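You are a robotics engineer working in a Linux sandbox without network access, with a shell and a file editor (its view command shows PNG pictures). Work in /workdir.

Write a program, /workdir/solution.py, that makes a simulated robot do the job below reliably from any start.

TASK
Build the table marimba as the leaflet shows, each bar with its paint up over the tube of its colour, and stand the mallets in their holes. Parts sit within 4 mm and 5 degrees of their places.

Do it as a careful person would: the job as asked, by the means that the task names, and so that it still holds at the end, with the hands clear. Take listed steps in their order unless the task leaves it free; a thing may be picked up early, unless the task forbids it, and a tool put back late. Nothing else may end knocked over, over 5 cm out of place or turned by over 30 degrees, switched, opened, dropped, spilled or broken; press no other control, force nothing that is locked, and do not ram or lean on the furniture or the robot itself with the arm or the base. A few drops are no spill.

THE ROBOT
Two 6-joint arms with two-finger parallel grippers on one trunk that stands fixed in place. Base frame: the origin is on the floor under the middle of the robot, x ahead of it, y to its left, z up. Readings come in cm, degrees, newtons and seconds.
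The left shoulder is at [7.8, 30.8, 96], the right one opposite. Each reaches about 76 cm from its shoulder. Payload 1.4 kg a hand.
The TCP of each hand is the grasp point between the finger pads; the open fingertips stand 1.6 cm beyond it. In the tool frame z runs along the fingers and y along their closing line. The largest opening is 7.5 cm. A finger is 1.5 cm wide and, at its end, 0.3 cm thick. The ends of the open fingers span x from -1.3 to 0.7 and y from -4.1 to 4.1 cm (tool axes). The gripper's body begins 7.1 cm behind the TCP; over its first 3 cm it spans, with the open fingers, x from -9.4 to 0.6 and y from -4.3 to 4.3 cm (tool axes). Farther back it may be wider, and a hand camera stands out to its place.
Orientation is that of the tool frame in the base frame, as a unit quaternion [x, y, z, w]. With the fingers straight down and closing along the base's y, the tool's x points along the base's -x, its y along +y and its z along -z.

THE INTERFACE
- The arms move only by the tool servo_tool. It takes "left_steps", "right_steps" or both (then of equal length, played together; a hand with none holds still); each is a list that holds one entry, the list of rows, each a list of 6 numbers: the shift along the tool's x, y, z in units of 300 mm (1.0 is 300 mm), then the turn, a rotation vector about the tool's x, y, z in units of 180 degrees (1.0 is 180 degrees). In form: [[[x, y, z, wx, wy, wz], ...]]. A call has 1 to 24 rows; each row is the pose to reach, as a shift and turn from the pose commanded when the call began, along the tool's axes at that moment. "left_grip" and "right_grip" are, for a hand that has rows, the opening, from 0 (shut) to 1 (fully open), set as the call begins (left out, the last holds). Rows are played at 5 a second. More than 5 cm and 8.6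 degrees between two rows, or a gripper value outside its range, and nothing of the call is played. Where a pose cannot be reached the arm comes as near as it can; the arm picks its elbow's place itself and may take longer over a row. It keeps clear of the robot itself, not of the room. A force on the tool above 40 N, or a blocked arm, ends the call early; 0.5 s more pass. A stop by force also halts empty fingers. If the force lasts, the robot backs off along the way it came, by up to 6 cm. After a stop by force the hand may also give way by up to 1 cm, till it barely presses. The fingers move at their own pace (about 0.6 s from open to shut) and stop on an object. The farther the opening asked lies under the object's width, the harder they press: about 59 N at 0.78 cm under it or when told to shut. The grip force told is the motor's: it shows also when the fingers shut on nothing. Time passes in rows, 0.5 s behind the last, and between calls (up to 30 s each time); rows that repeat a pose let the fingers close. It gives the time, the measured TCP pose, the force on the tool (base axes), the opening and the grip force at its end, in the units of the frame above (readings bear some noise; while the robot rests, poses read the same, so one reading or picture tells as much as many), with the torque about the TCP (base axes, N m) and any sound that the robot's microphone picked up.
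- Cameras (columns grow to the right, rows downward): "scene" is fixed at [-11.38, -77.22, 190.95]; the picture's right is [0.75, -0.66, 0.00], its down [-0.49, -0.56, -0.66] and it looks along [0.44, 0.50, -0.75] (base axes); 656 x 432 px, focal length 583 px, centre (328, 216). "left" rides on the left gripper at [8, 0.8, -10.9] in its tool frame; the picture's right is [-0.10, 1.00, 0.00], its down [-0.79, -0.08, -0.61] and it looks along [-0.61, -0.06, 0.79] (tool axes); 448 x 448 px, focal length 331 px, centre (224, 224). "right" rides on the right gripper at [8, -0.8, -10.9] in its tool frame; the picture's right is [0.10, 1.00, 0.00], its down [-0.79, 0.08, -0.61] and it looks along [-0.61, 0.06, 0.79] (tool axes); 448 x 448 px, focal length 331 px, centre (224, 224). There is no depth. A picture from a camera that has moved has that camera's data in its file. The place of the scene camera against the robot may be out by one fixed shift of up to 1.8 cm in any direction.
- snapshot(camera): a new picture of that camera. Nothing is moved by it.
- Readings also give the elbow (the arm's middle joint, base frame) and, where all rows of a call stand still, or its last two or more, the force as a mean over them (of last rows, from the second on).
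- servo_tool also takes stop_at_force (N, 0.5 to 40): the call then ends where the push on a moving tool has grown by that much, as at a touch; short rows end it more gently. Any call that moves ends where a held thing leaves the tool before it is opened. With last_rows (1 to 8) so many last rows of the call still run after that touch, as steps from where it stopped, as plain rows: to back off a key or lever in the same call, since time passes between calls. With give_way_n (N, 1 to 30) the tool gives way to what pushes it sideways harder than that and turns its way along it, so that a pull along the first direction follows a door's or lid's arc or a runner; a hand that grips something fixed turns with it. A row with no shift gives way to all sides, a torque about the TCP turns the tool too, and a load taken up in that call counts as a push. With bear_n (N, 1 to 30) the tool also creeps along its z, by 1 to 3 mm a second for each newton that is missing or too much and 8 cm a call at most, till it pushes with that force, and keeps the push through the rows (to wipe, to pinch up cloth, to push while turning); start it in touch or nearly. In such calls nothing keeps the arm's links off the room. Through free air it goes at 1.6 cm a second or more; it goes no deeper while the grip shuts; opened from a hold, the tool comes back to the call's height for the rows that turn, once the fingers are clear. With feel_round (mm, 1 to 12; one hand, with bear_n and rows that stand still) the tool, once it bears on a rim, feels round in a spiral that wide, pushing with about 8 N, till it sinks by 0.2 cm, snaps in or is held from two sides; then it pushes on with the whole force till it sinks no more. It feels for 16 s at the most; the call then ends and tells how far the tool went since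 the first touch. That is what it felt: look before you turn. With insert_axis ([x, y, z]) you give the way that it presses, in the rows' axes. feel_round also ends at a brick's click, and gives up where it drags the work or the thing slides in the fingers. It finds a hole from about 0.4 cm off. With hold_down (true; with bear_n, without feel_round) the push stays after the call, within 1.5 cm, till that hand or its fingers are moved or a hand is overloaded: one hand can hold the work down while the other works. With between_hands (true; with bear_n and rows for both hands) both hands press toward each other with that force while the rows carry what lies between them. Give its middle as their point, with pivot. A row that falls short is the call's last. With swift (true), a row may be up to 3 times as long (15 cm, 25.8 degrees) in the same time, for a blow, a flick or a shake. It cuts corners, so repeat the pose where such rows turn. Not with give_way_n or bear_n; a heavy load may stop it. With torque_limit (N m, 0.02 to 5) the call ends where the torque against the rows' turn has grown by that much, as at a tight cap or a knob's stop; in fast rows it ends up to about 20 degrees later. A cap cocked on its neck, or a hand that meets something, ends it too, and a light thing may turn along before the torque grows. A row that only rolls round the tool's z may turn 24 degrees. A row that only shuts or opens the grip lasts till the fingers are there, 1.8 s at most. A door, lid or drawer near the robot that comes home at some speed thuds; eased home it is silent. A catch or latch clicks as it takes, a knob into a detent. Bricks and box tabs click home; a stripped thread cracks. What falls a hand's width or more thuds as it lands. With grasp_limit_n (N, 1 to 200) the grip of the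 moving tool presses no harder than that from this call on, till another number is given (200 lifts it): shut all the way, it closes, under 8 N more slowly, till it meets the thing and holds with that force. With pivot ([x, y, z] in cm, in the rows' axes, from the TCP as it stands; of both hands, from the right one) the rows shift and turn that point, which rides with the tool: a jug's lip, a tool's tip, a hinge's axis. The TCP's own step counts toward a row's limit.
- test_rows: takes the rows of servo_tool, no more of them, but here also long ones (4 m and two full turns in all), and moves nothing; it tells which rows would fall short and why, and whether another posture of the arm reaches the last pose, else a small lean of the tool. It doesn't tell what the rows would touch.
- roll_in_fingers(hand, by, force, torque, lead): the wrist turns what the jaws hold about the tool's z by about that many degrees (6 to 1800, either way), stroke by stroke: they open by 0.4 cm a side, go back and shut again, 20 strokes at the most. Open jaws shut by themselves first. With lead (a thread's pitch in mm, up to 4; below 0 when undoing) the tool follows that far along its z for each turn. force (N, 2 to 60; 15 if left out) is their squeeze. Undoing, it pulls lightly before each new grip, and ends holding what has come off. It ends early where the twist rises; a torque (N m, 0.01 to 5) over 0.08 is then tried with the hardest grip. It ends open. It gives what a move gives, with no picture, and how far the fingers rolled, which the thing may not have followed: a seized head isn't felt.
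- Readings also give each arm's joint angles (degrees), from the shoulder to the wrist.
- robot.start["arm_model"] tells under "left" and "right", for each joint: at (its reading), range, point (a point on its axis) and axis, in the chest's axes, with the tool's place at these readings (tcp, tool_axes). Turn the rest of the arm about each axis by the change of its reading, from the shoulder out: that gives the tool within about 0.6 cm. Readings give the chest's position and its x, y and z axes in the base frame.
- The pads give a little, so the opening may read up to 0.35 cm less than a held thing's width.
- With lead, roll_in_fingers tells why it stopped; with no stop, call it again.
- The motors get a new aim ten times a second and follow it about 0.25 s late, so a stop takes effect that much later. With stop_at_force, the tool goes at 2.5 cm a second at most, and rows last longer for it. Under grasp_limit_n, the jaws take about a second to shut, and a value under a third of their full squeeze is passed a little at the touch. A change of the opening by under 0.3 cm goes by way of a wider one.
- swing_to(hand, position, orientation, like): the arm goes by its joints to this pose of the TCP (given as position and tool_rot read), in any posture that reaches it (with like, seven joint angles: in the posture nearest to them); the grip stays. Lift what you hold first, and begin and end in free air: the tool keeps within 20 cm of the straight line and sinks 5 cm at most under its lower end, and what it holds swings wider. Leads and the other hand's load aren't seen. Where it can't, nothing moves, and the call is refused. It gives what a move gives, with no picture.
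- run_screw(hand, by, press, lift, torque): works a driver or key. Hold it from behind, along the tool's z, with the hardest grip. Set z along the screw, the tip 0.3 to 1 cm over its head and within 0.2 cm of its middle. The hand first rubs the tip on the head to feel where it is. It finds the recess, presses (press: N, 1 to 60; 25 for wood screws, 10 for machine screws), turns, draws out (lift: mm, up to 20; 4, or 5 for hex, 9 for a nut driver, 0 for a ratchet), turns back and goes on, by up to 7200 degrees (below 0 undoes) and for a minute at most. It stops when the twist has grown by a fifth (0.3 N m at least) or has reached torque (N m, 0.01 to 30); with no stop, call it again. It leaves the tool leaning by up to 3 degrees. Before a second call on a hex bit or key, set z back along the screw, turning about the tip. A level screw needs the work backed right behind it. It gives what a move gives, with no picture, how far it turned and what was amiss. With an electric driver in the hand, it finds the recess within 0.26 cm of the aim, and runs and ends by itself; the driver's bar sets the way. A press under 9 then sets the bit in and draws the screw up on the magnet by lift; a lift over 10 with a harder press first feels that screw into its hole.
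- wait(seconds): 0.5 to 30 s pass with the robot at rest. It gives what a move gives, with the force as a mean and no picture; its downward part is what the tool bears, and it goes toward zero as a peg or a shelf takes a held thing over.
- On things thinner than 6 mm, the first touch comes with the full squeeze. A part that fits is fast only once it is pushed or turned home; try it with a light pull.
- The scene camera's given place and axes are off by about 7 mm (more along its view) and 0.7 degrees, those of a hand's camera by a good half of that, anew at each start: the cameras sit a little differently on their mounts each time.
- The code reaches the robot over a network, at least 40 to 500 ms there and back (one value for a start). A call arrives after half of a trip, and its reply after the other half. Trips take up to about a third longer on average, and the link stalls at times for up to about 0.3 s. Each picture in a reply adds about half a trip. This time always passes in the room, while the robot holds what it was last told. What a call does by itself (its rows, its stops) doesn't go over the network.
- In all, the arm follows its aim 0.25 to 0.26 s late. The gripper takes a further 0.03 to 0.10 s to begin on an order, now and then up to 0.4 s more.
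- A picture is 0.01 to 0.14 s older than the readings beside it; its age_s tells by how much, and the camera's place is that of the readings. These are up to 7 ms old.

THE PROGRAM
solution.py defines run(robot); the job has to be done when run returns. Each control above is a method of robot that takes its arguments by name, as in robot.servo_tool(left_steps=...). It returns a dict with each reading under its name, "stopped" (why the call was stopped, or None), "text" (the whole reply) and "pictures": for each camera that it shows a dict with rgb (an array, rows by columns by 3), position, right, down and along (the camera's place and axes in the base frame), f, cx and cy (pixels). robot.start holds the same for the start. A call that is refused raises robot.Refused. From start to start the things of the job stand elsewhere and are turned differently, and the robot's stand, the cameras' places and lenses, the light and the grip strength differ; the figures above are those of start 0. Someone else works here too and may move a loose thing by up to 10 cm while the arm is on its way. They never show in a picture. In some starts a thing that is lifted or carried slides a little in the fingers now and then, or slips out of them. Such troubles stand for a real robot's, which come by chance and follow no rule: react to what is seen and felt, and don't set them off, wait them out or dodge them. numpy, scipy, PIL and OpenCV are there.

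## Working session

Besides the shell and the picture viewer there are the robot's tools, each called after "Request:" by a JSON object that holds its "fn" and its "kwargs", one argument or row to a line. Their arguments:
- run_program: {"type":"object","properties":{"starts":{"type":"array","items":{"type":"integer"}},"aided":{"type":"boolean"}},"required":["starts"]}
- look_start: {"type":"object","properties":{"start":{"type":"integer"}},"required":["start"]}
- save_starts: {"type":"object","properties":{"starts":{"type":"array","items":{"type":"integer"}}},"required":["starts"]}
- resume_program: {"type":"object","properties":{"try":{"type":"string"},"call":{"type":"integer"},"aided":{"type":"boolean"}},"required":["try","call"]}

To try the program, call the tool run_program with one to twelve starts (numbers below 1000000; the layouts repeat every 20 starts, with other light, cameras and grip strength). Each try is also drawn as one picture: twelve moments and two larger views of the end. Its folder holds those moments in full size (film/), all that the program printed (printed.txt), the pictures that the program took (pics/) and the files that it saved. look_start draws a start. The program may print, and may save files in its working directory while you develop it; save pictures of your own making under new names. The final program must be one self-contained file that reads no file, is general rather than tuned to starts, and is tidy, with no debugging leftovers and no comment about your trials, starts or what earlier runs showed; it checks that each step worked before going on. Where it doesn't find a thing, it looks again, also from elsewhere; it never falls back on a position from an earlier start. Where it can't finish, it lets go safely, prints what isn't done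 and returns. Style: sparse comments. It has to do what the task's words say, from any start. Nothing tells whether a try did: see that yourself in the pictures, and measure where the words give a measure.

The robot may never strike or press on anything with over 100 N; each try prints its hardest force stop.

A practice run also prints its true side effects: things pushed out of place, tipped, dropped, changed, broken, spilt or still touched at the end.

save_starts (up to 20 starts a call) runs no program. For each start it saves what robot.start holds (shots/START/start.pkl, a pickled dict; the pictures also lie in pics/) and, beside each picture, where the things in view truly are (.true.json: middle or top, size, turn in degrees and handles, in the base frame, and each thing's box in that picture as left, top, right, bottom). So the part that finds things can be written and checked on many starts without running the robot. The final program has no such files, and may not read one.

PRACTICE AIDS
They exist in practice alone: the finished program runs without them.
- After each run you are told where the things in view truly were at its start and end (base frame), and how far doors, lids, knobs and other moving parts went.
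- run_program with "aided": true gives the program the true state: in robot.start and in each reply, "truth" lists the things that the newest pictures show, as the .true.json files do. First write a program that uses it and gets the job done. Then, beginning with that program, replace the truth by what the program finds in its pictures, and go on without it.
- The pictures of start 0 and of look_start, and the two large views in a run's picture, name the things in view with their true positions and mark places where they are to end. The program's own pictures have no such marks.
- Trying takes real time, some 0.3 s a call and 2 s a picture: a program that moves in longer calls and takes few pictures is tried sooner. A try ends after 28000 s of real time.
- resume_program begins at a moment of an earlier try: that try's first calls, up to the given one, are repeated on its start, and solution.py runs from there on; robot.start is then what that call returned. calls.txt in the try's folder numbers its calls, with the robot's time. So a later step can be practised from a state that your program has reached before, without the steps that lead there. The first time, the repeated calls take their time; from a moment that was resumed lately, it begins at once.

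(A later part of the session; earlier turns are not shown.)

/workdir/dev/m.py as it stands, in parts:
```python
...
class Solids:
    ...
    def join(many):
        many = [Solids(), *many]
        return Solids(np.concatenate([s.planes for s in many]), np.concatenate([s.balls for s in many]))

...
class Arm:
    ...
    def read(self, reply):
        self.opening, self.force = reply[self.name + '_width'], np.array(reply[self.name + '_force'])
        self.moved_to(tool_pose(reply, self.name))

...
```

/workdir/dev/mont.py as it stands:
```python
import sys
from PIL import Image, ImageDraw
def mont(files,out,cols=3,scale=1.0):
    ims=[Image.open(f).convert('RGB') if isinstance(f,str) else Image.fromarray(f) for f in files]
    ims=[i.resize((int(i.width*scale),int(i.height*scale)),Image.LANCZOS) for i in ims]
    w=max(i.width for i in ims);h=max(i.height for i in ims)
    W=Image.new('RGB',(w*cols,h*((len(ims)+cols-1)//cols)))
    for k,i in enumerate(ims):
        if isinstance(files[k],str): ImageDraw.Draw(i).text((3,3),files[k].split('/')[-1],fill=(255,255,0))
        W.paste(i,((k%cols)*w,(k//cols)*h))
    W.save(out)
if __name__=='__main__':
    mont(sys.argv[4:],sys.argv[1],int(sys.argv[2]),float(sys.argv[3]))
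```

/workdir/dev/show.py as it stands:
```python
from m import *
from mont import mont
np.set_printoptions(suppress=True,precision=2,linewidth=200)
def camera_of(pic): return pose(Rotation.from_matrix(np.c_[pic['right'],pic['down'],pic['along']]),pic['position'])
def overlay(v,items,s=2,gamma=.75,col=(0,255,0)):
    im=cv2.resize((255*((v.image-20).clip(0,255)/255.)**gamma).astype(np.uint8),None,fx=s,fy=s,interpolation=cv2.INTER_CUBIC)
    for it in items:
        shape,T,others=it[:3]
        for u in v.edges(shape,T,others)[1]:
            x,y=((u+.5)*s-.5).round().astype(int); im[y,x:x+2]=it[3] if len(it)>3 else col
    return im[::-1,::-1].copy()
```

```bash
cd /workdir/dev; cat src/i_job.py; cat hooks.py x_res.py res.sh build.py
```

```text
# ---------------------------------------------------------------- the job

GOOD, FAIR = 0.55, 0.15  # scores of plans
EASY_REACH, NEAR_REACH = 66, 47
DOT = Solids.hull(np.r_[ring(0.1, -0.1, 8), ring(0.1, 0.1, 8)])
MIDDLE = Solids.hull(np.r_[corners(-40, 0, -16, 16, 0), corners(-40, 0, -16, 16, 3)])  # before the frame: where parts change hands
Stroke = namedtuple('Stroke', 'score arm path passes push')  # the poses of the hand and of the bar, in the bar's frame


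def toward(arm, point):
    """The level direction from a point to the arm's shoulder, and the distance."""
    way = (arm.base[:3, 3] - point) * [1, 1, 0]
    return unit(way), norm(way)


class Builder(Hands):
    def steps(self):
        """The leaflet's steps, each a list of seats with the parts that can fill them."""
        tubes, bars = ([(seat_of(t.kind, t.number), [t]) for t in parts] for parts in (self.tubes, self.bars))
        rails, mallets = ([(seat_of(t.kind, t.number), parts) for t in parts] for parts in (self.rails, self.mallets))
        return tubes[:4], tubes[4:], rails[:1], rails[1:], bars[:4], bars[4:], mallets

    def sits(self, thing, seat):
        if not thing.found or thing.parent is not self.frame:
            return False
        miss = place(thing.T, thing.shape.probes)[:, None] - place(seat.pose, thing.shape.probes)
        return norm(miss).min(0).max() < 0.35 and lean_of(thing.T) < 4.5

    def open_seats(self, step):
        """The seats of a step that are still empty, each with a part for it."""
        return [(seat, thing) for seat, parts in step if not any(self.sits(t, seat) for t in parts)
                for thing in parts if not any(self.sits(thing, s) for s, _ in sum(self.steps(), []))]

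    def draw_in(self):
        """Draws an end of the frame nearer if the far rail's place would be hard to reach."""
        for arm in self.arms:
            excess = toward(arm, place(self.frame.world() @ seat_of('rail', 0).pose, [0, arm.side * END_PIN, 0]))[1] - EASY_REACH
            if excess < 1.5:
                continue
            hold = shift(-4 - 0.4 * arm.side, BOARD_Y * arm.side, BOARD_TOP - 0.8 + tip_drop(40)) @ reaching(0, 40)
            self.take_turn(arm)
            self.travel(arm, shift(z=3.5) @ self.frame.world() @ hold, 4.0)
            for height in (1.5, 0):
                self.watch(arm, self.frame)
                self.glide({arm: shift(z=height) @ self.frame.world() @ hold}, 0.7)
            self.grip({arm: 0})
            pivot = shift(0, -BOARD_Y * arm.side)
            swing = pivot @ turn(Z, arm.side * min(1.2 * excess + 0.5, 6.5) / (2 * BOARD_Y) / RAD) @ inv(pivot)
            self.glide({arm: self.frame.world() @ swing @ hold}, 0.5)
            self.grip({arm: 4.0})
            self.frame.T = self.frame.T @ swing
            self.frame.nudge(1, 2.5)
            self.glide({arm: shift(z=4) @ arm.pose()})
            self.search(self.frame)

    def nearest_arm(self, thing):
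        return min(self.arms, key=lambda arm: toward(arm, thing.world()[:3, 3])[1])

    def lanes(self, but):
        """The room that the bars on the table need to be dragged to within easy reach."""
        rooms = []
        for bar in self.loose_parts():
            way, distance = toward(self.nearest_arm(bar), bar.world()[:3, 3])
            if bar.kind == 'bar' and bar is not but:
                rooms += [bar.shape.fences.moved(shift(*way * d) @ bar.world()) for d in np.arange(min(distance - NEAR_REACH, 15), 0, -4)]
        return Solids.join(rooms)

    def loose_parts(self):
        return [t for t in self.known() if t.parent is self.table and t.kind in ('bar', 'tube')]

    def nearer_parts(self, bar, arm):
        """The loose parts between the bar and the arm, the nearest first."""
        parts = sorted(self.loose_parts(), key=lambda t: toward(arm, t.world()[:3, 3])[1])
        return parts[:parts.index(bar)]

    def swings(self, bar, arm):
        """Ways to turn the bar about one end, each as the poses that it passes, the side that leads, and its worth."""
        fixtures, pivot = self.obstacles(self.loose_parts()), shift(x=-0.35 * BAR_LENGTH[bar.number])
        for T in bar.world() @ likenesses(bar):
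            side = np.sign(toward(arm, T[:3, 3])[0] @ T[:3, Y])
            for angle in (20, 35, 50, 65, 80):
                poses = T @ pivot @ turn(Z, side * np.linspace(0, angle, 2 + angle // 10)) @ inv(pivot)
                if fixtures.distance(place(poses[1:], bar.shape.edges[::4, 0]), 0).min() < 0.8:
                    break
                if toward(arm, poses[-1, :3, 3])[1] < toward(arm, T[:3, 3])[1] - 0.5:
                    ease = np.sort(self.options(bar, poses[-1], fixtures, OPENINGS['bar']).ease.max(0))[-12]
                    yield poses, side, 0.3 + max(ease, 0) - angle / 400

    def stroke(self, bar):
        """The best swing of the bar that shut fingertips can give it: behind its far edge, or else pressed on its top."""
        arm, best = self.nearest_arm(bar), Stroke(0, None, None, None, None)
        obstacles, way = self.obstacles([bar, *self.nearer_parts(bar, arm)]), toward(arm, bar.world()[:3, 3])[0]
        heading, tilt, roll = grid([-20, 0, 20], np.arange(25, 66, 4), np.arange(-90, 91, 30))
        hands = reaching(np.arctan2(-way[Y], -way[X]) / RAD + heading, tilt) @ turn(Z, roll)
        tips = place(hands, np.r_[FINGER[2:5], FINGER[2:5] * [1, -1, 1]])
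        hands = shift(*-tips[np.arange(len(tips)), tips[..., Z].argmin(1)].T) @ hands
        centres, radii = arm.balls(hands, 0)
        costs = abs(roll) / 600 + abs(tilt - 30) / 150 + 0.25 * ((centres[..., Z] - radii)[:, radii > 0].min(1) < BAR_TOP)
        for poses, side, worth in self.swings(bar, arm):
            for beyond, share in ((0.9, 1), (0.5, 0.6), (-0.6, 0.1), (-1.5, 0.03))[:4 if len(poses) < 5 else 2]:
                tip = [BAR_LENGTH[bar.number] / 2 - 2.2, -side * (BAR_WIDTH / 2 + beyond), 0.5 if beyond > 0 else BAR_TOP]
                points = place(poses, [tip])
                paths = shift(*np.moveaxis(points, -1, 0)) @ hands
                ease = self.ease(arm, paths[[0, len(paths) // 2, -1]], obstacles, 0, ground=1.5).min(0)
                scores = share * worth * np.minimum(ease, 0.3) * (1 - costs)
                if scores.max() > best.score:
                    push = (0, 0, -1.3) if beyond > 0 else 2.4 * unit(points[-1, 0] - points[0, 0]) - [0, 0, 4]
                    best = Stroke(scores.max(), arm, inv(bar.world()) @ paths[:, scores.argmax()], inv(bar.world()) @ poses, push)
        return best

    def room_for(self, bar, stroke):
        """The room near the table that the bar and the hand's body pass in a stroke."""
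        centres, radii = stroke.arm.balls(bar.world() @ stroke.path, 0)
        i, k = np.nonzero((radii > 0) & (centres[..., Z] - radii < self.table.T[Z, 3] + BAR_TOP + 0.3))
        return Solids.join([bar.shape.fences.moved(T) for T in bar.world() @ stroke.passes[1:]]
                           + [DOT.moved(shift(*centre), radius - 0.7) for centre, radius in zip(centres[i, k], radii[k])])

    def drag(self, bar, stroke):
        arm, self.load = stroke.arm, bar
        self.take_turn(arm)
        self.travel(arm, self.hover(arm, bar.world() @ stroke.path[0], 3.5), 0)
        bar.nudge(0.3, 1)
        for height in (1.4, 0):
            self.watch(arm, bar)
            self.glide({arm: shift(z=height) @ bar.world() @ stroke.path[0]}, 0.6)
        path = bar.world() @ stroke.path
        self.glide({arm: path[0]}, push=np.multiply(stroke.push, [0, 0, 1]))
        self.glide({arm: path[1:]}, 1, stroke.push)
        self.glide({arm: [path[-1], self.hover(arm, path[-1], 4)]})
        bar.T, bar.found = bar.T @ stroke.passes[-1], False
        self.search(bar)

    def weigh(self, thing, seat):
        obstacles = self.obstacles([thing])
        return (self.options(thing, thing.world(), obstacles, OPENINGS[thing.kind]),
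                self.options(thing, self.frame.world() @ seat.pose, obstacles, WIDTHS[thing.kind] + 0.3, seat.release))

    def plans(self, thing, seat):
        if thing.kind == 'rail':
            return self.pin_plan(thing, self.frame.world() @ seat.pose)
        return [self.link(thing, *self.weigh(thing, seat))]

    def work_closer(self, bar, keep_free):
        """Swings the bar, or first clears a part out of its way; False if neither can be done."""
        stroke = self.stroke(bar)
        if not stroke.arm:
            return False
        room = self.room_for(bar, stroke)
        for part in self.nearer_parts(bar, stroke.arm):
            if room.distance(place(part.world(), part.shape.edges[::2, 0])[None], 0)[0] < 0.8:
                if self.shift_toward(part, seat_of(part.kind, part.number), 0, [room, *keep_free]):
                    return True
        self.drag(bar, stroke)
        return True

    def shift_toward(self, thing, seat, least, keep_free=()):
        """One step on the table that makes the thing easier to mount than a score; False if there is none."""
        here, there = self.weigh(thing, seat)
        if least > there.ease.max():
            return False
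        plan, taken = Plan(-1, None, None, None), Solids.join([self.lanes(thing), *keep_free])
        if keep_free:
            plan = self.stopover(thing, here, there, Solids.join([taken, MIDDLE.moved(self.frame.world())]), 0.5)
        if plan.score < 0.1:
            plan = self.stopover(thing, here, there, taken)
        awkward = plan.score < 0.3 and here.ease.max() < 0.6 or max(plan.score, least) <= 0
        if awkward and thing.kind == 'bar' and thing.parent is self.table and self.work_closer(thing, keep_free):
            return True
        if plan.score > least:
            self.set_down(thing, plan)
        return plan.score > least

    def advance(self, jobs):
        """Does the easiest thing that brings a part nearer to its seat."""
        for thing in [self.frame] + [thing for _, thing in jobs]:
            if not thing.found:
                self.search(thing)
        choices = [(self.plans(thing, seat), seat, thing) for seat, thing in jobs]
        plans, seat, thing = max(choices, key=lambda c: max(min(p.score for p in c[0]), 0) - c[2].world()[X, 3] / 200)
        score = min(p.score for p in plans)
        if score < GOOD and thing.kind in ('tube', 'bar') and self.shift_toward(thing, seat, max(score + 0.15, 0)):
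            return
        if score < 0:
            raise Trouble(f'no way to mount the {thing.name}')
        self.fit_in(thing, plans, seat)

    def recover(self):
        """Gets the hands empty and clear, and finds the part that was being moved."""
        thing = self.load
        for arm in self.arms:
            if arm.held and not self.gripping(arm):
                below = inv(self.table.world()) @ arm.held.world()
                arm.held.found, arm.held = False, None
                if not any(a.held for a in self.arms):
                    thing.parent, thing.T = self.table, shift(*below[:2, 3])
                self.grip({arm: OPENINGS[thing.kind]})
        self.glide({arm: self.raised(arm, arm.pose(), arm.pose()[Z, 3] + 3) for arm in self.arms})
        holding = [arm for arm in self.arms if arm.held]
        if holding:
            self.carry(holding, self.origin[0].world() @ self.origin[1])
            self.lay(thing, holding, *self.origin)
        if thing:
            self.search(thing)

    def build(self):
        self.survey()
        self.region = ConvexHull(np.concatenate([place(t.world(), t.shape.skin)[:, :2] for t in self.known()])).equations
        listing(self)
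        self.draw_in()
        self.work()

    def work(self):
        for step in self.steps():
            troubles = 0
            for _ in range(28):
                if not self.open_seats(step):
                    break
                try:
                    self.advance(self.open_seats(step))
                except Trouble:
                    troubles += 1
                    if troubles > 3:
                        raise
                    self.recover()
            else:
                raise Trouble('a step does not come to its end')


def run(robot):
    builder = Builder(robot)
    try:
        builder.build()
    except (Trouble, robot.Refused) as trouble:
        print('Stopped:', trouble)
    for arm in builder.arms:
        builder.park(arm)
    left = [thing.name for step in builder.steps() for _, thing in builder.open_seats(step)]
    print('Not in place: ' + ', '.join(left) if left else 'The marimba is built.')
# ================= development hooks (not part of the final program)
import pickle as _pk, time as _tm, os as _os, traceback as _tb
np.set_printoptions(suppress=True, precision=2, linewidth=220)
DEV = dict(calls=0, pics=0, t=0, f=None)
def say(*a):
    if DEV['f'] is None: DEV['f'] = open('log.txt', 'a', buffering=1)
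    print(f"[{DEV['calls']} t={DEV['t']:.0f}]", *a, file=DEV['f'])
def get_state(w):
    ix = {id(n): k for k, n in enumerate(w.belief.nodes)}
    def enc(v): return ('node', ix[id(v)]) if id(v) in ix else ('val', v)
    def st(o): return {k: enc(v) for k, v in o.__dict__.items() if k not in ('belief', 'shape', 'slot')}
    return _pk.dumps(dict(P=w.belief.P, nodes=[st(n) for n in w.belief.nodes], arms=[st(a) for a in w.arms], extra={k: getattr(w, k) for k in ('tints', 'region') if hasattr(w, k)}))
def set_state(w, s):
    s = _pk.loads(s); n = len(s['P']); w.belief.P[:] = 0; w.belief.P[:n, :n] = s['P']
    for o, d in list(zip(w.belief.nodes, s['nodes'])) + list(zip(w.arms, s['arms'])):
        for k, (kind, v) in d.items(): setattr(o, k, w.belief.nodes[v] if kind == 'node' else v)
    w.__dict__.update(s['extra'])
class Spy:
    def __init__(s, robot): s.r = robot; s.start = robot.start; s.Refused = robot.Refused; s.last = None
    def __getattr__(s, name):
        def call(**kw):
            r = getattr(s.r, name)(**kw); DEV['calls'] += 1; DEV['t'] = r.get('t', DEV['t']); s.last = r
            if name == 'snapshot': DEV['pic'] = r['pictures'][kw['camera']]; DEV['truth'] = r.get('truth')
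            else:
                DEV['reply'] = r
                for l in r['text'].split('\n'):
                    if l and not (l.startswith(('t:', 'left_', 'right_', 'chest')) or 'joints allow' in l): say('   >>', l)
            return r
        return call
_digest, _measure, _seek, _fit, _follow = World.digest, World.measure, World.seek, View.fit, Rig.follow
def _f(s, shape, T, doubt, others, seeded=False):
    f = _fit(s, shape, T, doubt, others, seeded); s.__dict__.setdefault('fits', []).append((shape, T, f, seeded)); return f
View.fit = _f
def fits_text(w, view, seen):
    names = {id(t.shape): ('+' if t in seen else '-') + t.name for t in w.things + w.rail_ends}
    return ' | '.join(f"{'?' * sd}{names.get(id(s), 'fing')} {f.length:.0f} e{f.edges:.2f} c{f.colour:.1f}/{f.paint:.1f}/{f.spots} s{f.surprise:.0f}" for s, T, f, sd in view.__dict__.get('fits', []) if f and (not sd or f.edges > .5))
def _d(w, arm, view, wanted):
    if DEV.get('offline'): return _digest(w, arm, view, wanted)
    _os.makedirs('st', exist_ok=True); n = DEV['pics']; DEV['pics'] += 1; before = get_state(w); t0 = _tm.process_time(); p0 = arm.pose()
    seen = _digest(w, arm, view, wanted)
    pic = dict(DEV.get('pic') or w.robot.start['pictures'][arm.name]); pic['rgb'] = cv2.imencode('.png', pic['rgb'])[1]
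    _pk.dump(dict(before=before, after=get_state(w), arm=arm.name, pic=pic, wanted=[w.things.index(t) for t in wanted], seen=[(w.things + w.rail_ends).index(t) for t in seen], truth=DEV.get('truth'), calls=DEV['calls']), open(f'st/{n}.pkl', 'wb'))
    say(f'PIC {n} {arm.name} at', arm.pose()[:3, 3], 'corr', log(inv(p0) @ arm.pose()), f'{_tm.process_time() - t0:.1f}s', fits_text(w, view, seen))
    return seen
World.digest = _d
def _fo(w, paths, grips=None, **o):
    q0 = {a: a.joints.true() for a in paths}
    ok = False
    try: _follow(w, paths, grips, **o); ok = True
    finally: _mv(w, paths, q0, ok)
def _mv(w, paths, q0, ok):
    for a, p in paths.items():
        g = a.at(p[-1]); last = p[-1] - (p[-2] if len(p) > 1 else q0[a])
        say(f'mv {a.name} n={len(p)} to', g[:3, 3], 'err', a.pose()[:3, 3] - g[:3, 3], 'dq', a.joints.true() - p[-1], 'last', last, 'F', a.force, 'w', a.opening, '' if ok else 'SHORT')
Rig.follow = _fo
_play = Rig.play
def _pp(w, moves, grips=None):
    rec = {a.name: dict(q0=a.joints.q.copy(), c0=inverse(a.base, a.command)[0], c=inverse(a.base, m)[0], held=a.held and a.held.name, call=DEV['calls']) for a, m in moves.items()}
    ok = _play(w, moves, grips)
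    for a in moves: rec[a.name].update(q1=a.joints.q.copy(), ok=ok, F=a.force, grip=bool(grips))
    if not DEV.get('offline'): _pk.dump(rec, open('moves.pkl', 'ab'))
    return ok
Rig.play = _pp
def checkpoint(w, tag):
    _os.makedirs('ck', exist_ok=True); _pk.dump(get_state(w), open(f"ck/{DEV['calls']}.pkl", 'wb')); say('CHECKPOINT', DEV['calls'], tag)
def resume(w, folder):
    """restores the checkpoint whose arm readings match robot.start"""
    import glob
    best = None
    for f in glob.glob(folder + '/ck/*.pkl'):
        s = _pk.load(open(f, 'rb')); set_state(w, s)
        d = sum(abs(a.joints.q - inverse(a.base, tool_pose(w.robot.start, a.name))[0]).sum() for a in w.arms)
        if best is None or d < best[0]: best = (d, f, s)
    set_state(w, best[2]); DEV['calls'] = int(_os.path.basename(best[1])[:-4]); say('RESUMED', best[:2])
    for a in w.arms: a.read(w.robot.start)
def listing(w):
    for t in w.things:
        T = t.world(); say('   ', t.name, t.found, T[:3, 3], 'yaw %.1f' % yaw_of(T))
    for a in w.arms: say('   ', a.name, 'off', a.joints.offset, 'cam', log(inv(a.mount) @ a.camera.T), 'sd', np.sqrt(np.diag(a.hand.belief.P)[a.joints.slot]))
    say('    table', w.table.T[2, 3])
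def traced(cls, name, show=lambda *a, **k: ''):
    f = getattr(cls, name)
    def g(w, *a, **k):
        say(name.upper(), show(*a, **k))
        try: return f(w, *a, **k)
        except Trouble as e:
            if not hasattr(e, 'told'): e.told = 1; say('TROUBLE', e, [f'{x.name}:{x.lineno}' for x in _tb.extract_tb(e.__traceback__) if x.name != 'g'])
            raise
    setattr(cls, name, g)
def _pl(p): return f'{p.arm.name} score {p.score:.2f} tilt {180 - lean_of(p.hold):.0f} hold {p.hold[:3, 3]} goal {p.goal[:3, 3]} yaw {yaw_of(p.goal):.0f}'
traced(Builder, 'fit_in', lambda t, ps, seat: f'{t.name} at {t.world()[:3, 3]} ' + ' & '.join(map(_pl, ps)))
traced(Builder, 'set_down', lambda t, p: f'{t.name} at {t.world()[:3, 3]} yaw {yaw_of(t.world()):.0f} ' + _pl(p))
traced(Builder, 'drag', lambda t, s: f'{t.name} at {t.world()[:3, 3]} yaw {yaw_of(t.world()):.0f} score {s.score:.2f} n {len(s.path)} push {s.push[2]} tilt {180 - lean_of(s.path[0]):.0f} q {s.arm.solve(t.world() @ s.path[0])[0].round()} -> {(t.world() @ s.passes[-1])[:2, 3]} {yaw_of(t.world() @ s.passes[-1]):.0f}')
traced(Builder, 'search', lambda t: t.name)
traced(Builder, 'draw_in'); traced(Builder, 'recover')
_adv = Builder.advance
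def _a(w, *a):
    checkpoint(w, 'advance')
    try: return _adv(w, *a)
    except Trouble as e:
        if not hasattr(e, 'told'): say('TROUBLE', e)
        raise
Builder.advance = _a
_run = run
def run(robot):
    try: _run(Spy(robot))
    except Exception: say(_tb.format_exc()); print(_tb.format_exc()[-300:])
def run(robot):
    import glob
    spy = Spy(robot); spy.start = dict(robot.wait(seconds=0.5))
    w = Builder(spy); resume(w, '/workdir/runs/FOLDER'); listing(w)
    try: w.work()
    except Exception: say(_tb.format_exc()); print(_tb.format_exc()[-200:])
#!/bin/bash
sed "s/FOLDER/$1/" x_res.py > x_now.py; python build.py x_now.py
import glob,sys
def source(): return ''.join(open(f).read() for f in sorted(glob.glob('/workdir/dev/src/[a-z]_*.py')))
open('/workdir/dev/m.py','w').write(source())
if len(sys.argv)>1:
    s=source()
    if sys.argv[1]!='final': s+='\n\n'+open('/workdir/dev/hooks.py').read()+'\n\n'+''.join(open('/workdir/dev/'+f).read() for f in sys.argv[1:] if f!='dev')
    open('/workdir/solution.py','w').write(s)
```

```bash
cd /workdir/dev; cat > build.py <<'E'
import glob,sys,re
def source(): return ''.join(open(f).read() for f in sorted(glob.glob('/workdir/dev/src/[a-z]_*.py')))
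open('/workdir/dev/m.py','w').write(source())
if len(sys.argv)>1:
    s=source()
    if sys.argv[1]!='final': s+='\n\n'+open('/workdir/dev/hooks.py').read()+'\n\n'+''.join(open('/workdir/dev/'+f).read() for f in sys.argv[1:] if f!='dev')
    else: s=re.sub(r'(?m)^ *(say|listing)\(.*\n','',s)
    open('/workdir/solution.py','w').write(s)
E
ls /workdir/runs | tail -8; ls /workdir/runs/020_start0 /workdir/runs/020_start0/film; cat sm.py; python sm.py 020 | cut -c1-900
```

```text
016_start8
017_start8
018_start0
019_start0
020_start0
020_start13
020_start14
020_start9
/workdir/runs/020_start0:
calls.txt
ck
film
film.png
log.txt
moves.pkl
pics
printed.txt
solution.py
st

/workdir/runs/020_start0/film:
00_0s.png
01_53s.png
02_102s.png
03_146s.png
04_230s.png
05_352s.png
06_547s.png
07_730s.png
08_908s.png
09_1062s.png
10_1310s.png
11_1570s.png
import sys,glob,re
for d in sorted(glob.glob(f'/workdir/runs/{sys.argv[1]}*')):
    o=[]
    for l in open(d+'/log.txt'):
        m=re.match(r'\[(\d+) t=\d+\] +(\S+) ?(.*)',l)
        if not m:
            if 'Error' in l: o.append(l.strip())
            continue
        c,k,r=m.groups()
        if k in ('FIT_IN','SET_DOWN','DRAG'): o.append({'FIT_IN':'+','SET_DOWN':'>','DRAG':'~'}[k]+r[:3])
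        elif k=='hover' and r.startswith('1.0'): o[-1]+="'"
        elif k=='WIGGLE': o[-1]+='w'
        elif k=='RELOOK': o[-1]+='r'
        elif k=='TROUBLE': o.append(f'!{c}({r.split("[")[0].strip()})')
        elif k=='>>' and 'stops so far' not in r: o.append(f'>>{c}({r[:60]})')
    print(d.split('/')[-1],' '.join(o))
020_start0 +ora' +gre'w +red' +yel'w +whi' +pur' +tea' +blu'w'w +rai' !268(the right arm cannot reach that far) +rai'w +rai'w +yel' >pur ~red +red' >whi ~blu >blu ~ora >ora !505(no free way for the right arm) >ora !525(no free way for the right arm) >ora !545(no free way for the right arm) >ora +ora' ~gre +gre'w' +whi'w +blu' +tea' >pur +pur' +mal' +mal'w'w'w'w'w'w'w'w !891(the mallet does not go in) +mal'w'w'w'w'w'w'w'w !997(the mallet does not go in) +mal'w'w'w'w
020_start13 +red'w +ora'w +gre >>117(heard: thud) >>117(stopped in row 15 (left hand): the held thing left the tool;) !117(an arm was stopped on its way) !191(the green tube is nowhere to be seen)
020_start14 +red' +gre' +ora'w' +yel' +whi'w'w +pur'w +tea'w +blu' +rai'w +rai'w +yel' >pur ~red +red >>416(stopped in row 10 (left hand): the held thing left the tool;) !416(an arm was stopped on its way) +red'w'w >whi ~blu !483(the blue bar is not in sight) >blu ~ora >ora +ora'w'w ~gre +gre'w +whi'w' +blu' +tea' >pur +pur' +mal'w'w'w'w'w'w'w'w !858(the mallet does not go in) +mal'w +mal'w'w'w
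020_start9 +red'w +gre' +ora' +yel' +whi' +pur'w +tea' +blu !190(the blue tube has moved) +blu'w +rai'w +rai'w +yel'w >pur ~red +red' ~gre +gre' >whi ~ora ~ora ~ora ~ora ~ora ~ora ~blu >blu ~ora ~ora >ora +ora' +whi' +blu' +tea' >pur +pur' +mal'w +mal'w
```

View /workdir/runs/020_start0/film.png

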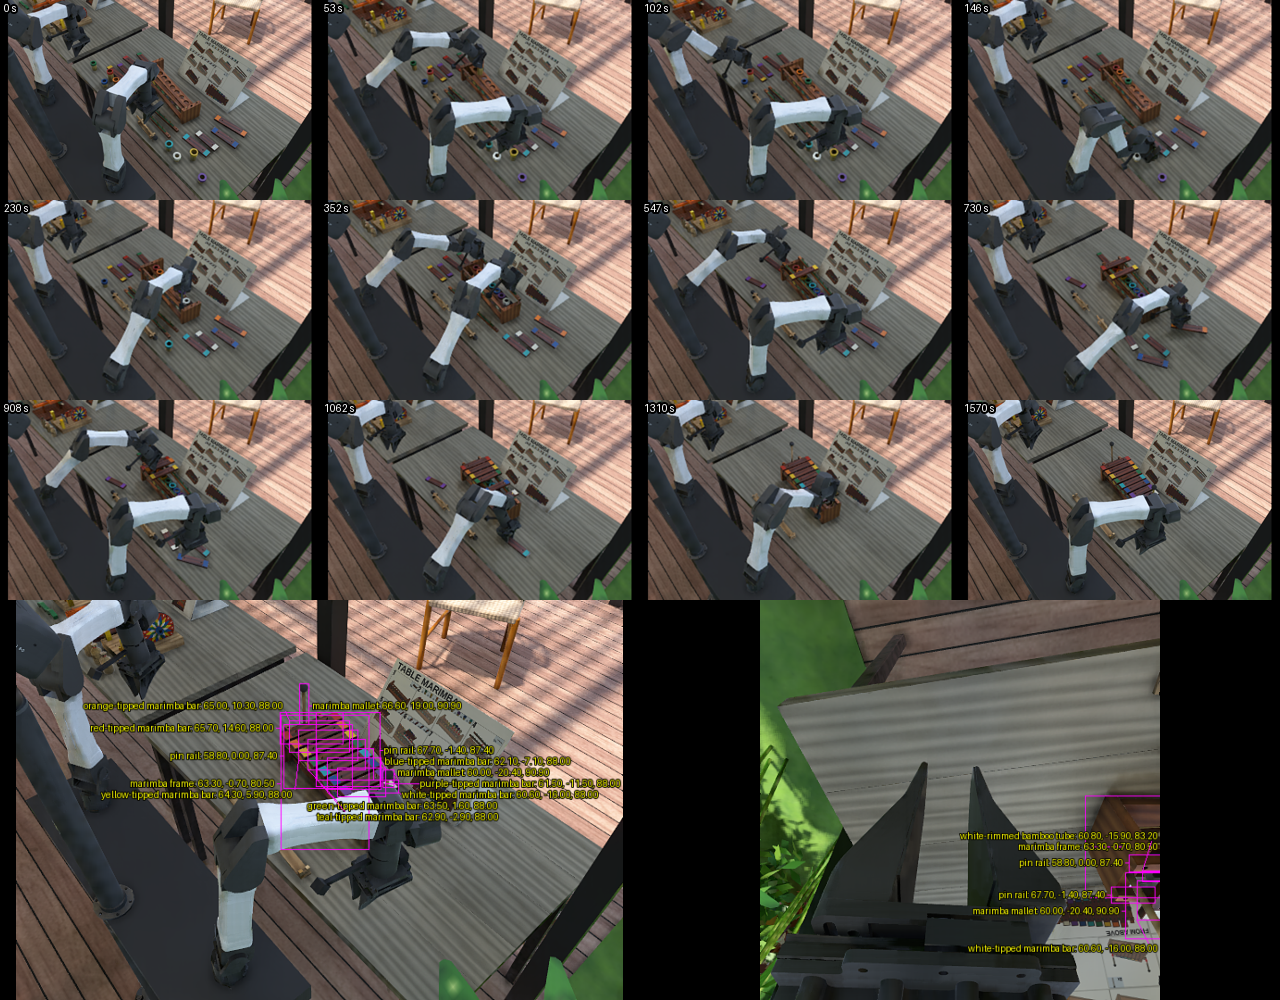

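```bash
cd /workdir/dev; grep -n -A400 'FIT_IN mallet' ../runs/020_start0/log.txt | grep -E 'FIT_IN|hover|DOWN|WIGGLE|DEEP|RESULT|TROUBLE|RELOOK' | cut -c1-200 | head -70
```

```text
974:[766 t=1153] FIT_IN mallet at [38.51 13.19 76.47] left score 0.55 tilt 64 hold [-0.45  0.   -1.28] goal [66.74 17.68 90.77] yaw -10
989-[782 t=1180]   hover 1.0 [0.18 0.01 5.17]
992-[784 t=1182]   hover 0.65 [0.18 0.04 4.71]
995-[786 t=1184]   hover 0.45 [0.04 0.14 4.58]
999-[789 t=1187]   DOWN mallet 0 [-0.17 -0.06 -0.85] [array([ 1.9, -0.5,  1.2])]
1001-[790 t=1190]   DEEP [ 0.02  0.03 -0.06] [array([-3.4,  0.4,  3.5])]
1004-[793 t=1193] RESULT mallet [ 0.01 -0.03  0.01  0.08  0.41 -0.  ]
1006:[793 t=1193] FIT_IN mallet at [ 37.46 -11.2   76.49] right score 0.07 tilt 64 hold [-0.45  0.    0.22] goal [ 59.48 -21.58  90.76] yaw 9
1021-[809 t=1221]   hover 1.0 [ 0.06 -0.08  5.  ]
1024-[811 t=1222]   hover 0.65 [0.13 0.05 4.62]
1028-[814 t=1226]   DOWN mallet 0 [ 0.13  0.01 -0.08] [array([1.3, 0.1, 0.4])]
1031-[816 t=1230]   WIGGLE mallet 0 [ 0.1   0.08 -0.08] [array([ 0.8, -0.3,  0.7])]
1034-[818 t=1232]   hover 1.0 [0.1  0.09 5.27]
1037-[820 t=1234]   hover 0.65 [0.09 0.05 4.91]
1041-[823 t=1238]   DOWN mallet 1 [ 0.15 -0.04 -0.08] [array([0. , 0.9, 1.3])]
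1044-[825 t=1242]   WIGGLE mallet 1 [-0.03  0.05 -0.07] [array([ 0.7, -0.3,  0.8])]
1047-[827 t=1244]   hover 1.0 [0.04 0.13 5.04]
1050-[829 t=1246]   hover 0.65 [0.24 0.12 4.43]
1053-[831 t=1247]   hover 0.45 [0.11 0.04 4.59]
1057-[834 t=1251]   DOWN mallet 2 [ 0.12 -0.13 -0.07] [array([1.8, 0.2, 0.7])]
1060-[836 t=1255]   WIGGLE mallet 2 [ 0.03  0.04 -0.06] [array([ 1.8, -1.1,  0.5])]
1063-[838 t=1257]   hover 1.0 [0.18 0.13 5.21]
1066-[840 t=1259]   hover 0.65 [0.   0.02 4.6 ]
1070-[843 t=1262]   DOWN mallet 3 [ 0.22  0.02 -0.08] [array([ 2.3, -0.3,  0.6])]
1073-[845 t=1266]   WIGGLE mallet 3 [-0.07 -0.01 -0.06] [array([ 2. ,  0.1, -0.8])]
1076-[847 t=1268]   hover 1.0 [0.12 0.08 5.3 ]
1079-[849 t=1270]   hover 0.65 [ 0.29 -0.    4.81]
1082-[851 t=1272]   hover 0.45 [ 0.08 -0.09  4.26]
1086-[854 t=1275]   DOWN mallet 4 [ 0.04  0.1  -0.07] [array([ 1.7, -0.1,  1.6])]
1089-[856 t=1279]   WIGGLE mallet 4 [-0.05  0.14 -0.06] [array([1.2, 0.5, 0.5])]
1092-[858 t=1281]   hover 1.0 [0.1  0.18 5.21]
1095-[860 t=1283]   hover 0.65 [0.19 0.07 4.56]
1098-[862 t=1284]   hover 0.45 [0.34 0.04 4.74]
1101-[864 t=1286]   hover 0.45 [ 0.38 -0.01  4.98]
1105-[867 t=1290]   DOWN mallet 5 [ 0.03  0.31 -0.28] [array([2.6, 1.3, 0.7])]
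1108-[869 t=1294]   WIGGLE mallet 5 [-0.04  0.19 -0.07] [array([0.4, 0.6, 1.6])]
1111-[871 t=1296]   hover 1.0 [0.19 0.04 5.36]
1114-[873 t=1298]   hover 0.65 [ 0.04 -0.07  4.51]
1118-[876 t=1301]   DOWN mallet 6 [ 0.12 -0.06 -0.05] [array([-0.2,  0. ,  1.5])]
1121-[878 t=1305]   WIGGLE mallet 6 [-0.03  0.02 -0.05] [array([ 1.3, -0.6,  0.5])]
1124-[880 t=1307]   hover 1.0 [0.13 0.11 5.09]
1127-[882 t=1309]   hover 0.65 [ 0.19 -0.27  4.48]
1130-[884 t=1310]   hover 0.45 [ 0.47 -0.2   4.72]
1133-[886 t=1312]   hover 0.45 [0.27 0.08 4.96]
1137-[889 t=1316]   DOWN mallet 7 [-0.    0.25 -0.16] [array([1.6, 0.7, 0.7])]
1140-[891 t=1320]   WIGGLE mallet 7 [ 0.05  0.36 -0.44] [array([2.8, 0.5, 0.4])]
1141-[891 t=1320] TROUBLE the mallet does not go in ['fit_in:1333', 'insert:1289']
1155:[902 t=1342] FIT_IN mallet at [ 37.45 -11.17  76.53] right score 0.07 tilt 64 hold [-0.45  0.    0.22] goal [ 59.62 -21.64  90.79] yaw 10
1169-[917 t=1367]   hover 1.0 [ 0.05 -0.03  4.8 ]
1172-[919 t=1368]   hover 0.65 [0.06 0.06 4.52]
1176-[922 t=1372]   DOWN mallet 0 [-0.03  0.03 -0.09] [array([1.7, 0.5, 0.8])]
1179-[924 t=1376]   WIGGLE mallet 0 [-0.07  0.07 -0.09] [array([0.8, 0.4, 0.4])]
1182-[926 t=1378]   hover 1.0 [0.01 0.08 5.27]
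1185-[928 t=1380]   hover 0.65 [0.19 0.02 4.61]
1188-[930 t=1382]   hover 0.45 [0.18 0.03 4.62]
1191-[932 t=1383]   hover 0.45 [-0.02  0.08  4.47]
1195-[935 t=1386]   DOWN mallet 1 [-0.14  0.12 -0.1 ] [array([2.3, 0. , 1.5])]
1198-[937 t=1391]   WIGGLE mallet 1 [-0.08  0.19 -0.11] [array([ 1.8,  0.1, -0.6])]
1201-[939 t=1393]   hover 1.0 [-0.1  0.2  5.3]
1204-[941 t=1394]   hover 0.65 [-0.04 -0.06  4.41]
1208-[944 t=1398]   DOWN mallet 2 [ 0.09 -0.08 -0.09] [array([ 1.5, -0.7,  1.2])]
1211-[946 t=1402]   WIGGLE mallet 2 [ 0.02  0.17 -0.1 ] [array([ 0.8, -0.8,  1.1])]
1214-[948 t=1404]   hover 1.0 [ 0.08 -0.07  5.17]
1217-[950 t=1406]   hover 0.65 [0.01 0.05 4.75]
1221-[953 t=1410]   DOWN mallet 3 [ 0.19  0.04 -0.09] [array([ 1.4, -0.7,  0.5])]
1224-[955 t=1414]   WIGGLE mallet 3 [-0.03  0.05 -0.1 ] [array([1.1, 0.2, 0.8])]
1227-[957 t=1416]   hover 1.0 [-0.02  0.2   5.24]
1230-[959 t=1417]   hover 0.65 [0.14 0.1  4.86]
1233-[961 t=1419]   hover 0.45 [ 0.15 -0.01  4.46]
1237-[964 t=1422]   DOWN mallet 4 [ 0.2  -0.13 -0.1 ] [array([ 1.2, -0.1,  0.6])]
```

```bash
cd /workdir/dev; sed -n 1006,1034p ../runs/020_start0/log.txt | cut -c1-330; cat pv.py zoom.py
```

```text
[793 t=1193] FIT_IN mallet at [ 37.46 -11.2   76.49] right score 0.07 tilt 64 hold [-0.45  0.    0.22] goal [ 59.48 -21.58  90.76] yaw 9
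[794 t=1198] mv left n=15 to [29.95 42.13 99.92] err [-0.08 -0.11  0.4 ] dq [-0.09 -0.62 -0.27  0.44 -0.09 -0.05] last [ 1.23 -0.76 -0.36  3.28 -0.02 -0.36] F [ 0.7  0.  -0.3] w 2.27 
[795 t=1202] mv right n=15 to [ 37.43 -11.45  81.95] err [ 0.05 -0.03 -0.36] dq [-0.05  0.89 -0.43  0.07 -0.05  0.07] last [ 1.39  0.5   1.32 -2.17  0.86 -4.39] F [-1.8 -0.4  0.8] w 2.97 
[796 t=1202] PIC 323 right at [ 37.7  -11.46  81.55] corr [-0.07  0.21  0.06 -0.08 -0.05  0.12] 0.1s +mallet 114 e0.98 c0.6/0.0/17 s1 | +rest 303 e0.77 c0.9/0.9/8 s2
[797 t=1203] mv right n=3 to [ 37.44 -11.26  79.16] err [ 0.04 -0.01 -0.19] dq [-0.05  0.61 -0.55  0.42 -0.01  0.35] last [ 0.09  1.26  0.43 -1.78  0.05  0.05] F [ 0.9 -0.2  0.2] w 2.97 
[798 t=1203] PIC 324 right at [ 37.56 -11.21  78.97] corr [ 0.    0.05  0.05 -0.1  -0.02 -0.01] 0.1s +mallet 97 e0.95 c0.6/0.0/15 s0 | +rest 211 e0.76 c0.9/0.9/6 s1
[799 t=1205] mv right n=3 to [ 37.46 -11.27  77.86] err [ 0.01  0.03 -0.23] dq [-0.02  0.65 -0.39  0.13  0.13  0.22] last [-0.03  0.59  0.23 -0.88  0.03 -0.02] F [-1.1  0.1  1.6] w 2.97 
[800 t=1205] PIC 325 right at [ 37.51 -11.22  77.68] corr [ 0.05 -0.02  0.01 -0.05 -0.11 -0.05] 0.1s +mallet 87 e0.93 c0.2/0.0/12 s0 | +rest 192 e0.74 c0.6/0.6/6 s1
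[801 t=1207] mv right n=3 to [ 37.46 -11.28  76.96] err [-0.1  -0.05 -0.18] dq [-0.04  0.47 -0.53  0.95 -0.    0.03] last [-0.04  0.39  0.16 -0.63  0.03 -0.  ] F [ 0.4 -0.1  1.2] w 2.97 
[803 t=1210] mv right n=4 to [ 37.34 -11.33  78.75] err [0.29 0.03 0.4 ] dq [-0.15 -0.51 -0.23  0.18  0.24 -0.26] last [ 0.   -0.77 -0.11  0.89  0.    0.  ] F [ 0.2  0.4 -2. ] w 0.88 
[804 t=1210] PIC 326 right at [ 37.75 -11.32  79.14] corr [-0.01  0.08  0.04 -0.03 -0.01 -0.08] 0.1s +mallet 48 e0.99 c0.5/0.0/8 s0 | +rest 102 e0.76 c0.9/0.9/4 s1
[806 t=1219] mv right n=33 to [ 59.13 -21.84  96.85] err [ 0.12 -0.09  0.21] dq [-0.07  0.01 -0.37  0.19 -0.11  0.1 ] last [ 0.    1.04  1.97 -3.01 -0.   -0.  ] F [ 0.  -0.3  0.2] w 0.88 
[807 t=1219] PIC 327 right at [ 59.26 -21.67  97.07] corr [-0.03  0.3   0.1   0.31  0.04  0.02] 0.2s +mallet 49 e0.92 c-0.9/0.0/8 s0 | +white bar 93 e0.90 c0.8/1.0/9 s3 | +purple bar 93 e0.93 c0.7/0.5/9 s0 | +blue bar 70 e0.91 c0.6/0.9/7 s6 | +teal bar 48 e0.89 c1.0/1.0/6 s0 | +green bar 15 e0.78 c0.5/0.5/2 s0 | -rail 19 e0.37 c
[808 t=1221] mv right n=4 to [ 59.14 -21.77  96.01] err [ 0.13 -0.    0.02] dq [-0.06  0.24 -0.33  0.06  0.14  0.04] last [-0.08  0.17  0.19 -0.23  0.24  0.12] F [-1.3 -0.1 -0.6] w 0.88 
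[809 t=1221] PIC 328 right at [ 59.22 -21.83  96.06] corr [-0.   -0.   -0.02  0.25 -0.09 -0.04] 0.2s +mallet 50 e0.90 c-0.8/0.0/8 s0 | +white bar 139 e0.86 c0.9/1.0/12 s1 | +purple bar 93 e0.93 c0.6/0.4/10 s0 | +blue bar 71 e0.86 c0.6/0.8/8 s2 | +teal bar 49 e0.94 c0.8/0.8/6 s0 | +green bar 19 e0.74 c-0.4/-0.4/3 s0 | +rail 50 e0
[809 t=1221]   hover 1.0 [ 0.06 -0.08  5.  ]
[810 t=1222] mv right n=2 to [ 59.16 -21.78  95.66] err [ 0.18  0.02 -0.01] dq [ 0.06  0.39 -0.6   0.31 -0.23 -0.03] last [-0.03  0.11  0.4  -0.57  0.23  0.04] F [-0.2  0.6  1. ] w 0.88 
[811 t=1222] PIC 329 right at [ 59.29 -21.74  95.68] corr [-0.02  0.01  0.01  0.04  0.02  0.03] 0.2s +mallet 51 e0.96 c-0.8/0.0/8 s0 | +white bar 147 e0.90 c0.9/1.0/13 s0 | +purple bar 93 e0.95 c0.3/0.5/10 s0 | +blue bar 71 e0.88 c0.6/0.8/8 s1 | +teal bar 50 e0.91 c0.6/0.6/6 s0 | +green bar 21 e0.70 c0.1/0.1/3 s0 | -rail 57 e0.5
[811 t=1222]   hover 0.65 [0.13 0.05 4.62]
[812 t=1225] mv right n=5 to [ 59.12 -21.8   94.71] err [0.24 0.06 0.19] dq [-0.01  0.29 -0.78  0.37  0.11 -0.  ] last [-0.01  0.09  0.27 -0.38  0.03  0.01] F [0.4 0.9 1.1] w 0.88 
[813 t=1226] mv right n=2 to [ 59.12 -21.79  94.71] err [ 0.18 -0.04  0.25] dq [ 0.04  0.08 -0.66  0.48 -0.33  0.05] last [ 0.03 -0.14  0.38 -0.19 -0.1  -0.01] F [1.3 0.1 0.4] w 0.88 
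[814 t=1226] PIC 330 right at [ 59.27 -21.75  94.93] corr [0.04 0.   0.02 0.01 0.06 0.02] 0.2s +mallet 50 e0.94 c-1.0/0.0/8 s0 | +white bar 162 e0.87 c0.8/1.0/14 s1 | +purple bar 93 e0.92 c0.2/0.4/10 s0 | +blue bar 71 e0.87 c0.1/0.2/8 s0 | +teal bar 50 e0.89 c0.4/0.4/6 s0 | +green bar 22 e0.88 c-0.4/-0.4/3 s0 | -rail 71 e0.50 c0
[814 t=1226]   DOWN mallet 0 [ 0.13  0.01 -0.08] [array([1.3, 0.1, 0.4])]
[815 t=1230] mv right n=14 to [ 59.1  -21.79  94.71] err [0.13 0.15 0.2 ] dq [ 0.16  0.08 -0.58  0.43 -0.14 -0.28] last [ 0.21 -0.06  0.09 -0.03 -0.19 -0.09] F [ 0.8 -0.3  0.7] w 0.88 
[816 t=1230] PIC 331 right at [ 59.2  -21.73  94.92] corr [ 0.   -0.04  0.03  0.08  0.01 -0.02] 0.1s +mallet 51 e0.94 c-0.7/0.0/8 s0 | +white bar 160 e0.88 c0.8/1.0/14 s1 | +purple bar 94 e0.92 c0.3/0.3/10 s0 | +blue bar 71 e0.85 c-0.1/0.2/8 s0 | +teal bar 51 e0.85 c0.5/0.4/6 s0 | +green bar 22 e0.77 c-0.4/-0.4/3 s0 | +rail 69 e
[816 t=1230]   WIGGLE mallet 0 [ 0.1   0.08 -0.08] [array([ 0.8, -0.3,  0.7])]
[817 t=1232] mv right n=4 to [ 59.06 -21.8   96.01] err [ 0.15 -0.    0.34] dq [-0.08 -0.09 -0.3  -0.1   0.19  0.04] last [-0.02 -0.26 -0.17  0.4   0.06  0.04] F [ 1.2  0.3 -0.8] w 0.88 
[818 t=1232] PIC 332 right at [ 59.14 -21.76  96.32] corr [ 0.06  0.05  0.    0.06  0.02 -0.04] 0.1s +mallet 51 e0.94 c-0.7/0.0/8 s0 | +white bar 125 e0.90 c0.8/1.0/11 s2 | +purple bar 94 e0.93 c0.4/0.5/10 s0 | +blue bar 71 e0.91 c0.8/0.8/8 s2 | +teal bar 50 e0.92 c0.8/0.7/6 s0 | +green bar 21 e0.81 c-0.2/-0.2/3 s0 | +rail 35 e0
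[818 t=1232]   hover 1.0 [0.1  0.09 5.27]
"""pv.py RUN n n n [-r]: overlays of logged pictures (-r: digest again with the current code)"""
import sys,pickle,time,glob
exec(open('/workdir/dev/m.py').read()); exec(open('/workdir/dev/hooks.py').read()); DEV['offline']=True
from mont import mont
from show import overlay
class R: pass
_r=R(); _r.start=pickle.load(open('/workdir/shots/0/start.pkl','rb'))
import builtins
def say(*a): print(*a)
def load(run,n,when='after'):
    d=pickle.load(open(f'/workdir/runs/{run}/st/{n}.pkl','rb')); w=Builder(_r); set_state(w,d[when]); pic=dict(d['pic']); pic['rgb']=cv2.imdecode(pic['rgb'],1)
    a=w.arms[d['arm']=='right']; return w,a,View(pic),d
def picture(run,n,redo=False,s=2):
    w,a,v,d=load(run,n,'before' if redo else 'after')
    if redo:
        t0=time.time(); seen=w.digest(a,v,[w.things[i] for i in d['wanted']]); print(n,f'{time.time()-t0:.1f}s',fits_text(w,v,seen))
    else: seen=[(w.things+w.rail_ends)[i] for i in d['seen']]; a.fingers_seen=99; w.find_fingers(a,v)
    eye=inv(a.camera.world())
    im=overlay(v,[(t.shape,eye@t.world(),w.blinds(a,v,t),(0,255,0) if t in seen else (255,0,255)) for t in w.known()],s)
    cv2.putText(im,f'{run} {n}',(5,20),0,.6,(255,255,0),1); return im
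if __name__=='__main__':
    redo='-r' in sys.argv; s=1 if '-s' in sys.argv else 2; ims=[]
    for x in sys.argv[1:]:
        if '_start' in x: run=x
        elif x[0]!='-': ims.append(picture(run,int(x),redo,s))
    mont(ims,'/workdir/tmp/a.png',4 if s==1 else 2,1)
exec(open('/workdir/dev/pv.py').read().split("if __name__")[0])
run,n,x0,y0,x1,y1=sys.argv[1],*map(int,sys.argv[2:7])
s=max(2,int(1300/(x1-x0)))
im=picture(run,n,'-r' in sys.argv,s)[y0*s:y1*s,x0*s:x1*s]
cv2.imwrite('/workdir/tmp/a.png',np.ascontiguousarray(im[...,::-1]))
```

```bash
cd /workdir/dev; python pv.py 020_start0 330 331 323 326; grep -n 'PIC 3[12][0-9]' ../runs/020_start0/log.txt | cut -c1-60 | head -12
```

```text
962:[759 t=1145] PIC 310 right at [ 61.07 -12.83  91.65] cor
966:[762 t=1148] PIC 311 right at [ 61.04 -12.81  90.15] cor
971:[766 t=1153] PIC 312 right at [ 59.75 -12.53  92.24] cor
977:[769 t=1162] PIC 313 left at [38.81 12.   81.79] corr [-
979:[771 t=1163] PIC 314 left at [38.43 11.78 78.85] corr [ 
981:[773 t=1165] PIC 315 left at [38.44 11.97 77.56] corr [-
984:[777 t=1170] PIC 316 left at [38.61 11.93 78.71] corr [-
986:[780 t=1178] PIC 317 left at [66.81 17.64 95.46] corr [-
988:[782 t=1180] PIC 318 left at [66.85 17.74 94.79] corr [-
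991:[784 t=1182] PIC 319 left at [66.77 17.79 94.35] corr [ 
994:[786 t=1184] PIC 320 left at [66.65 17.87 94.22] corr [ 
998:[789 t=1187] PIC 321 left at [66.5  17.72 92.76] corr [-
```

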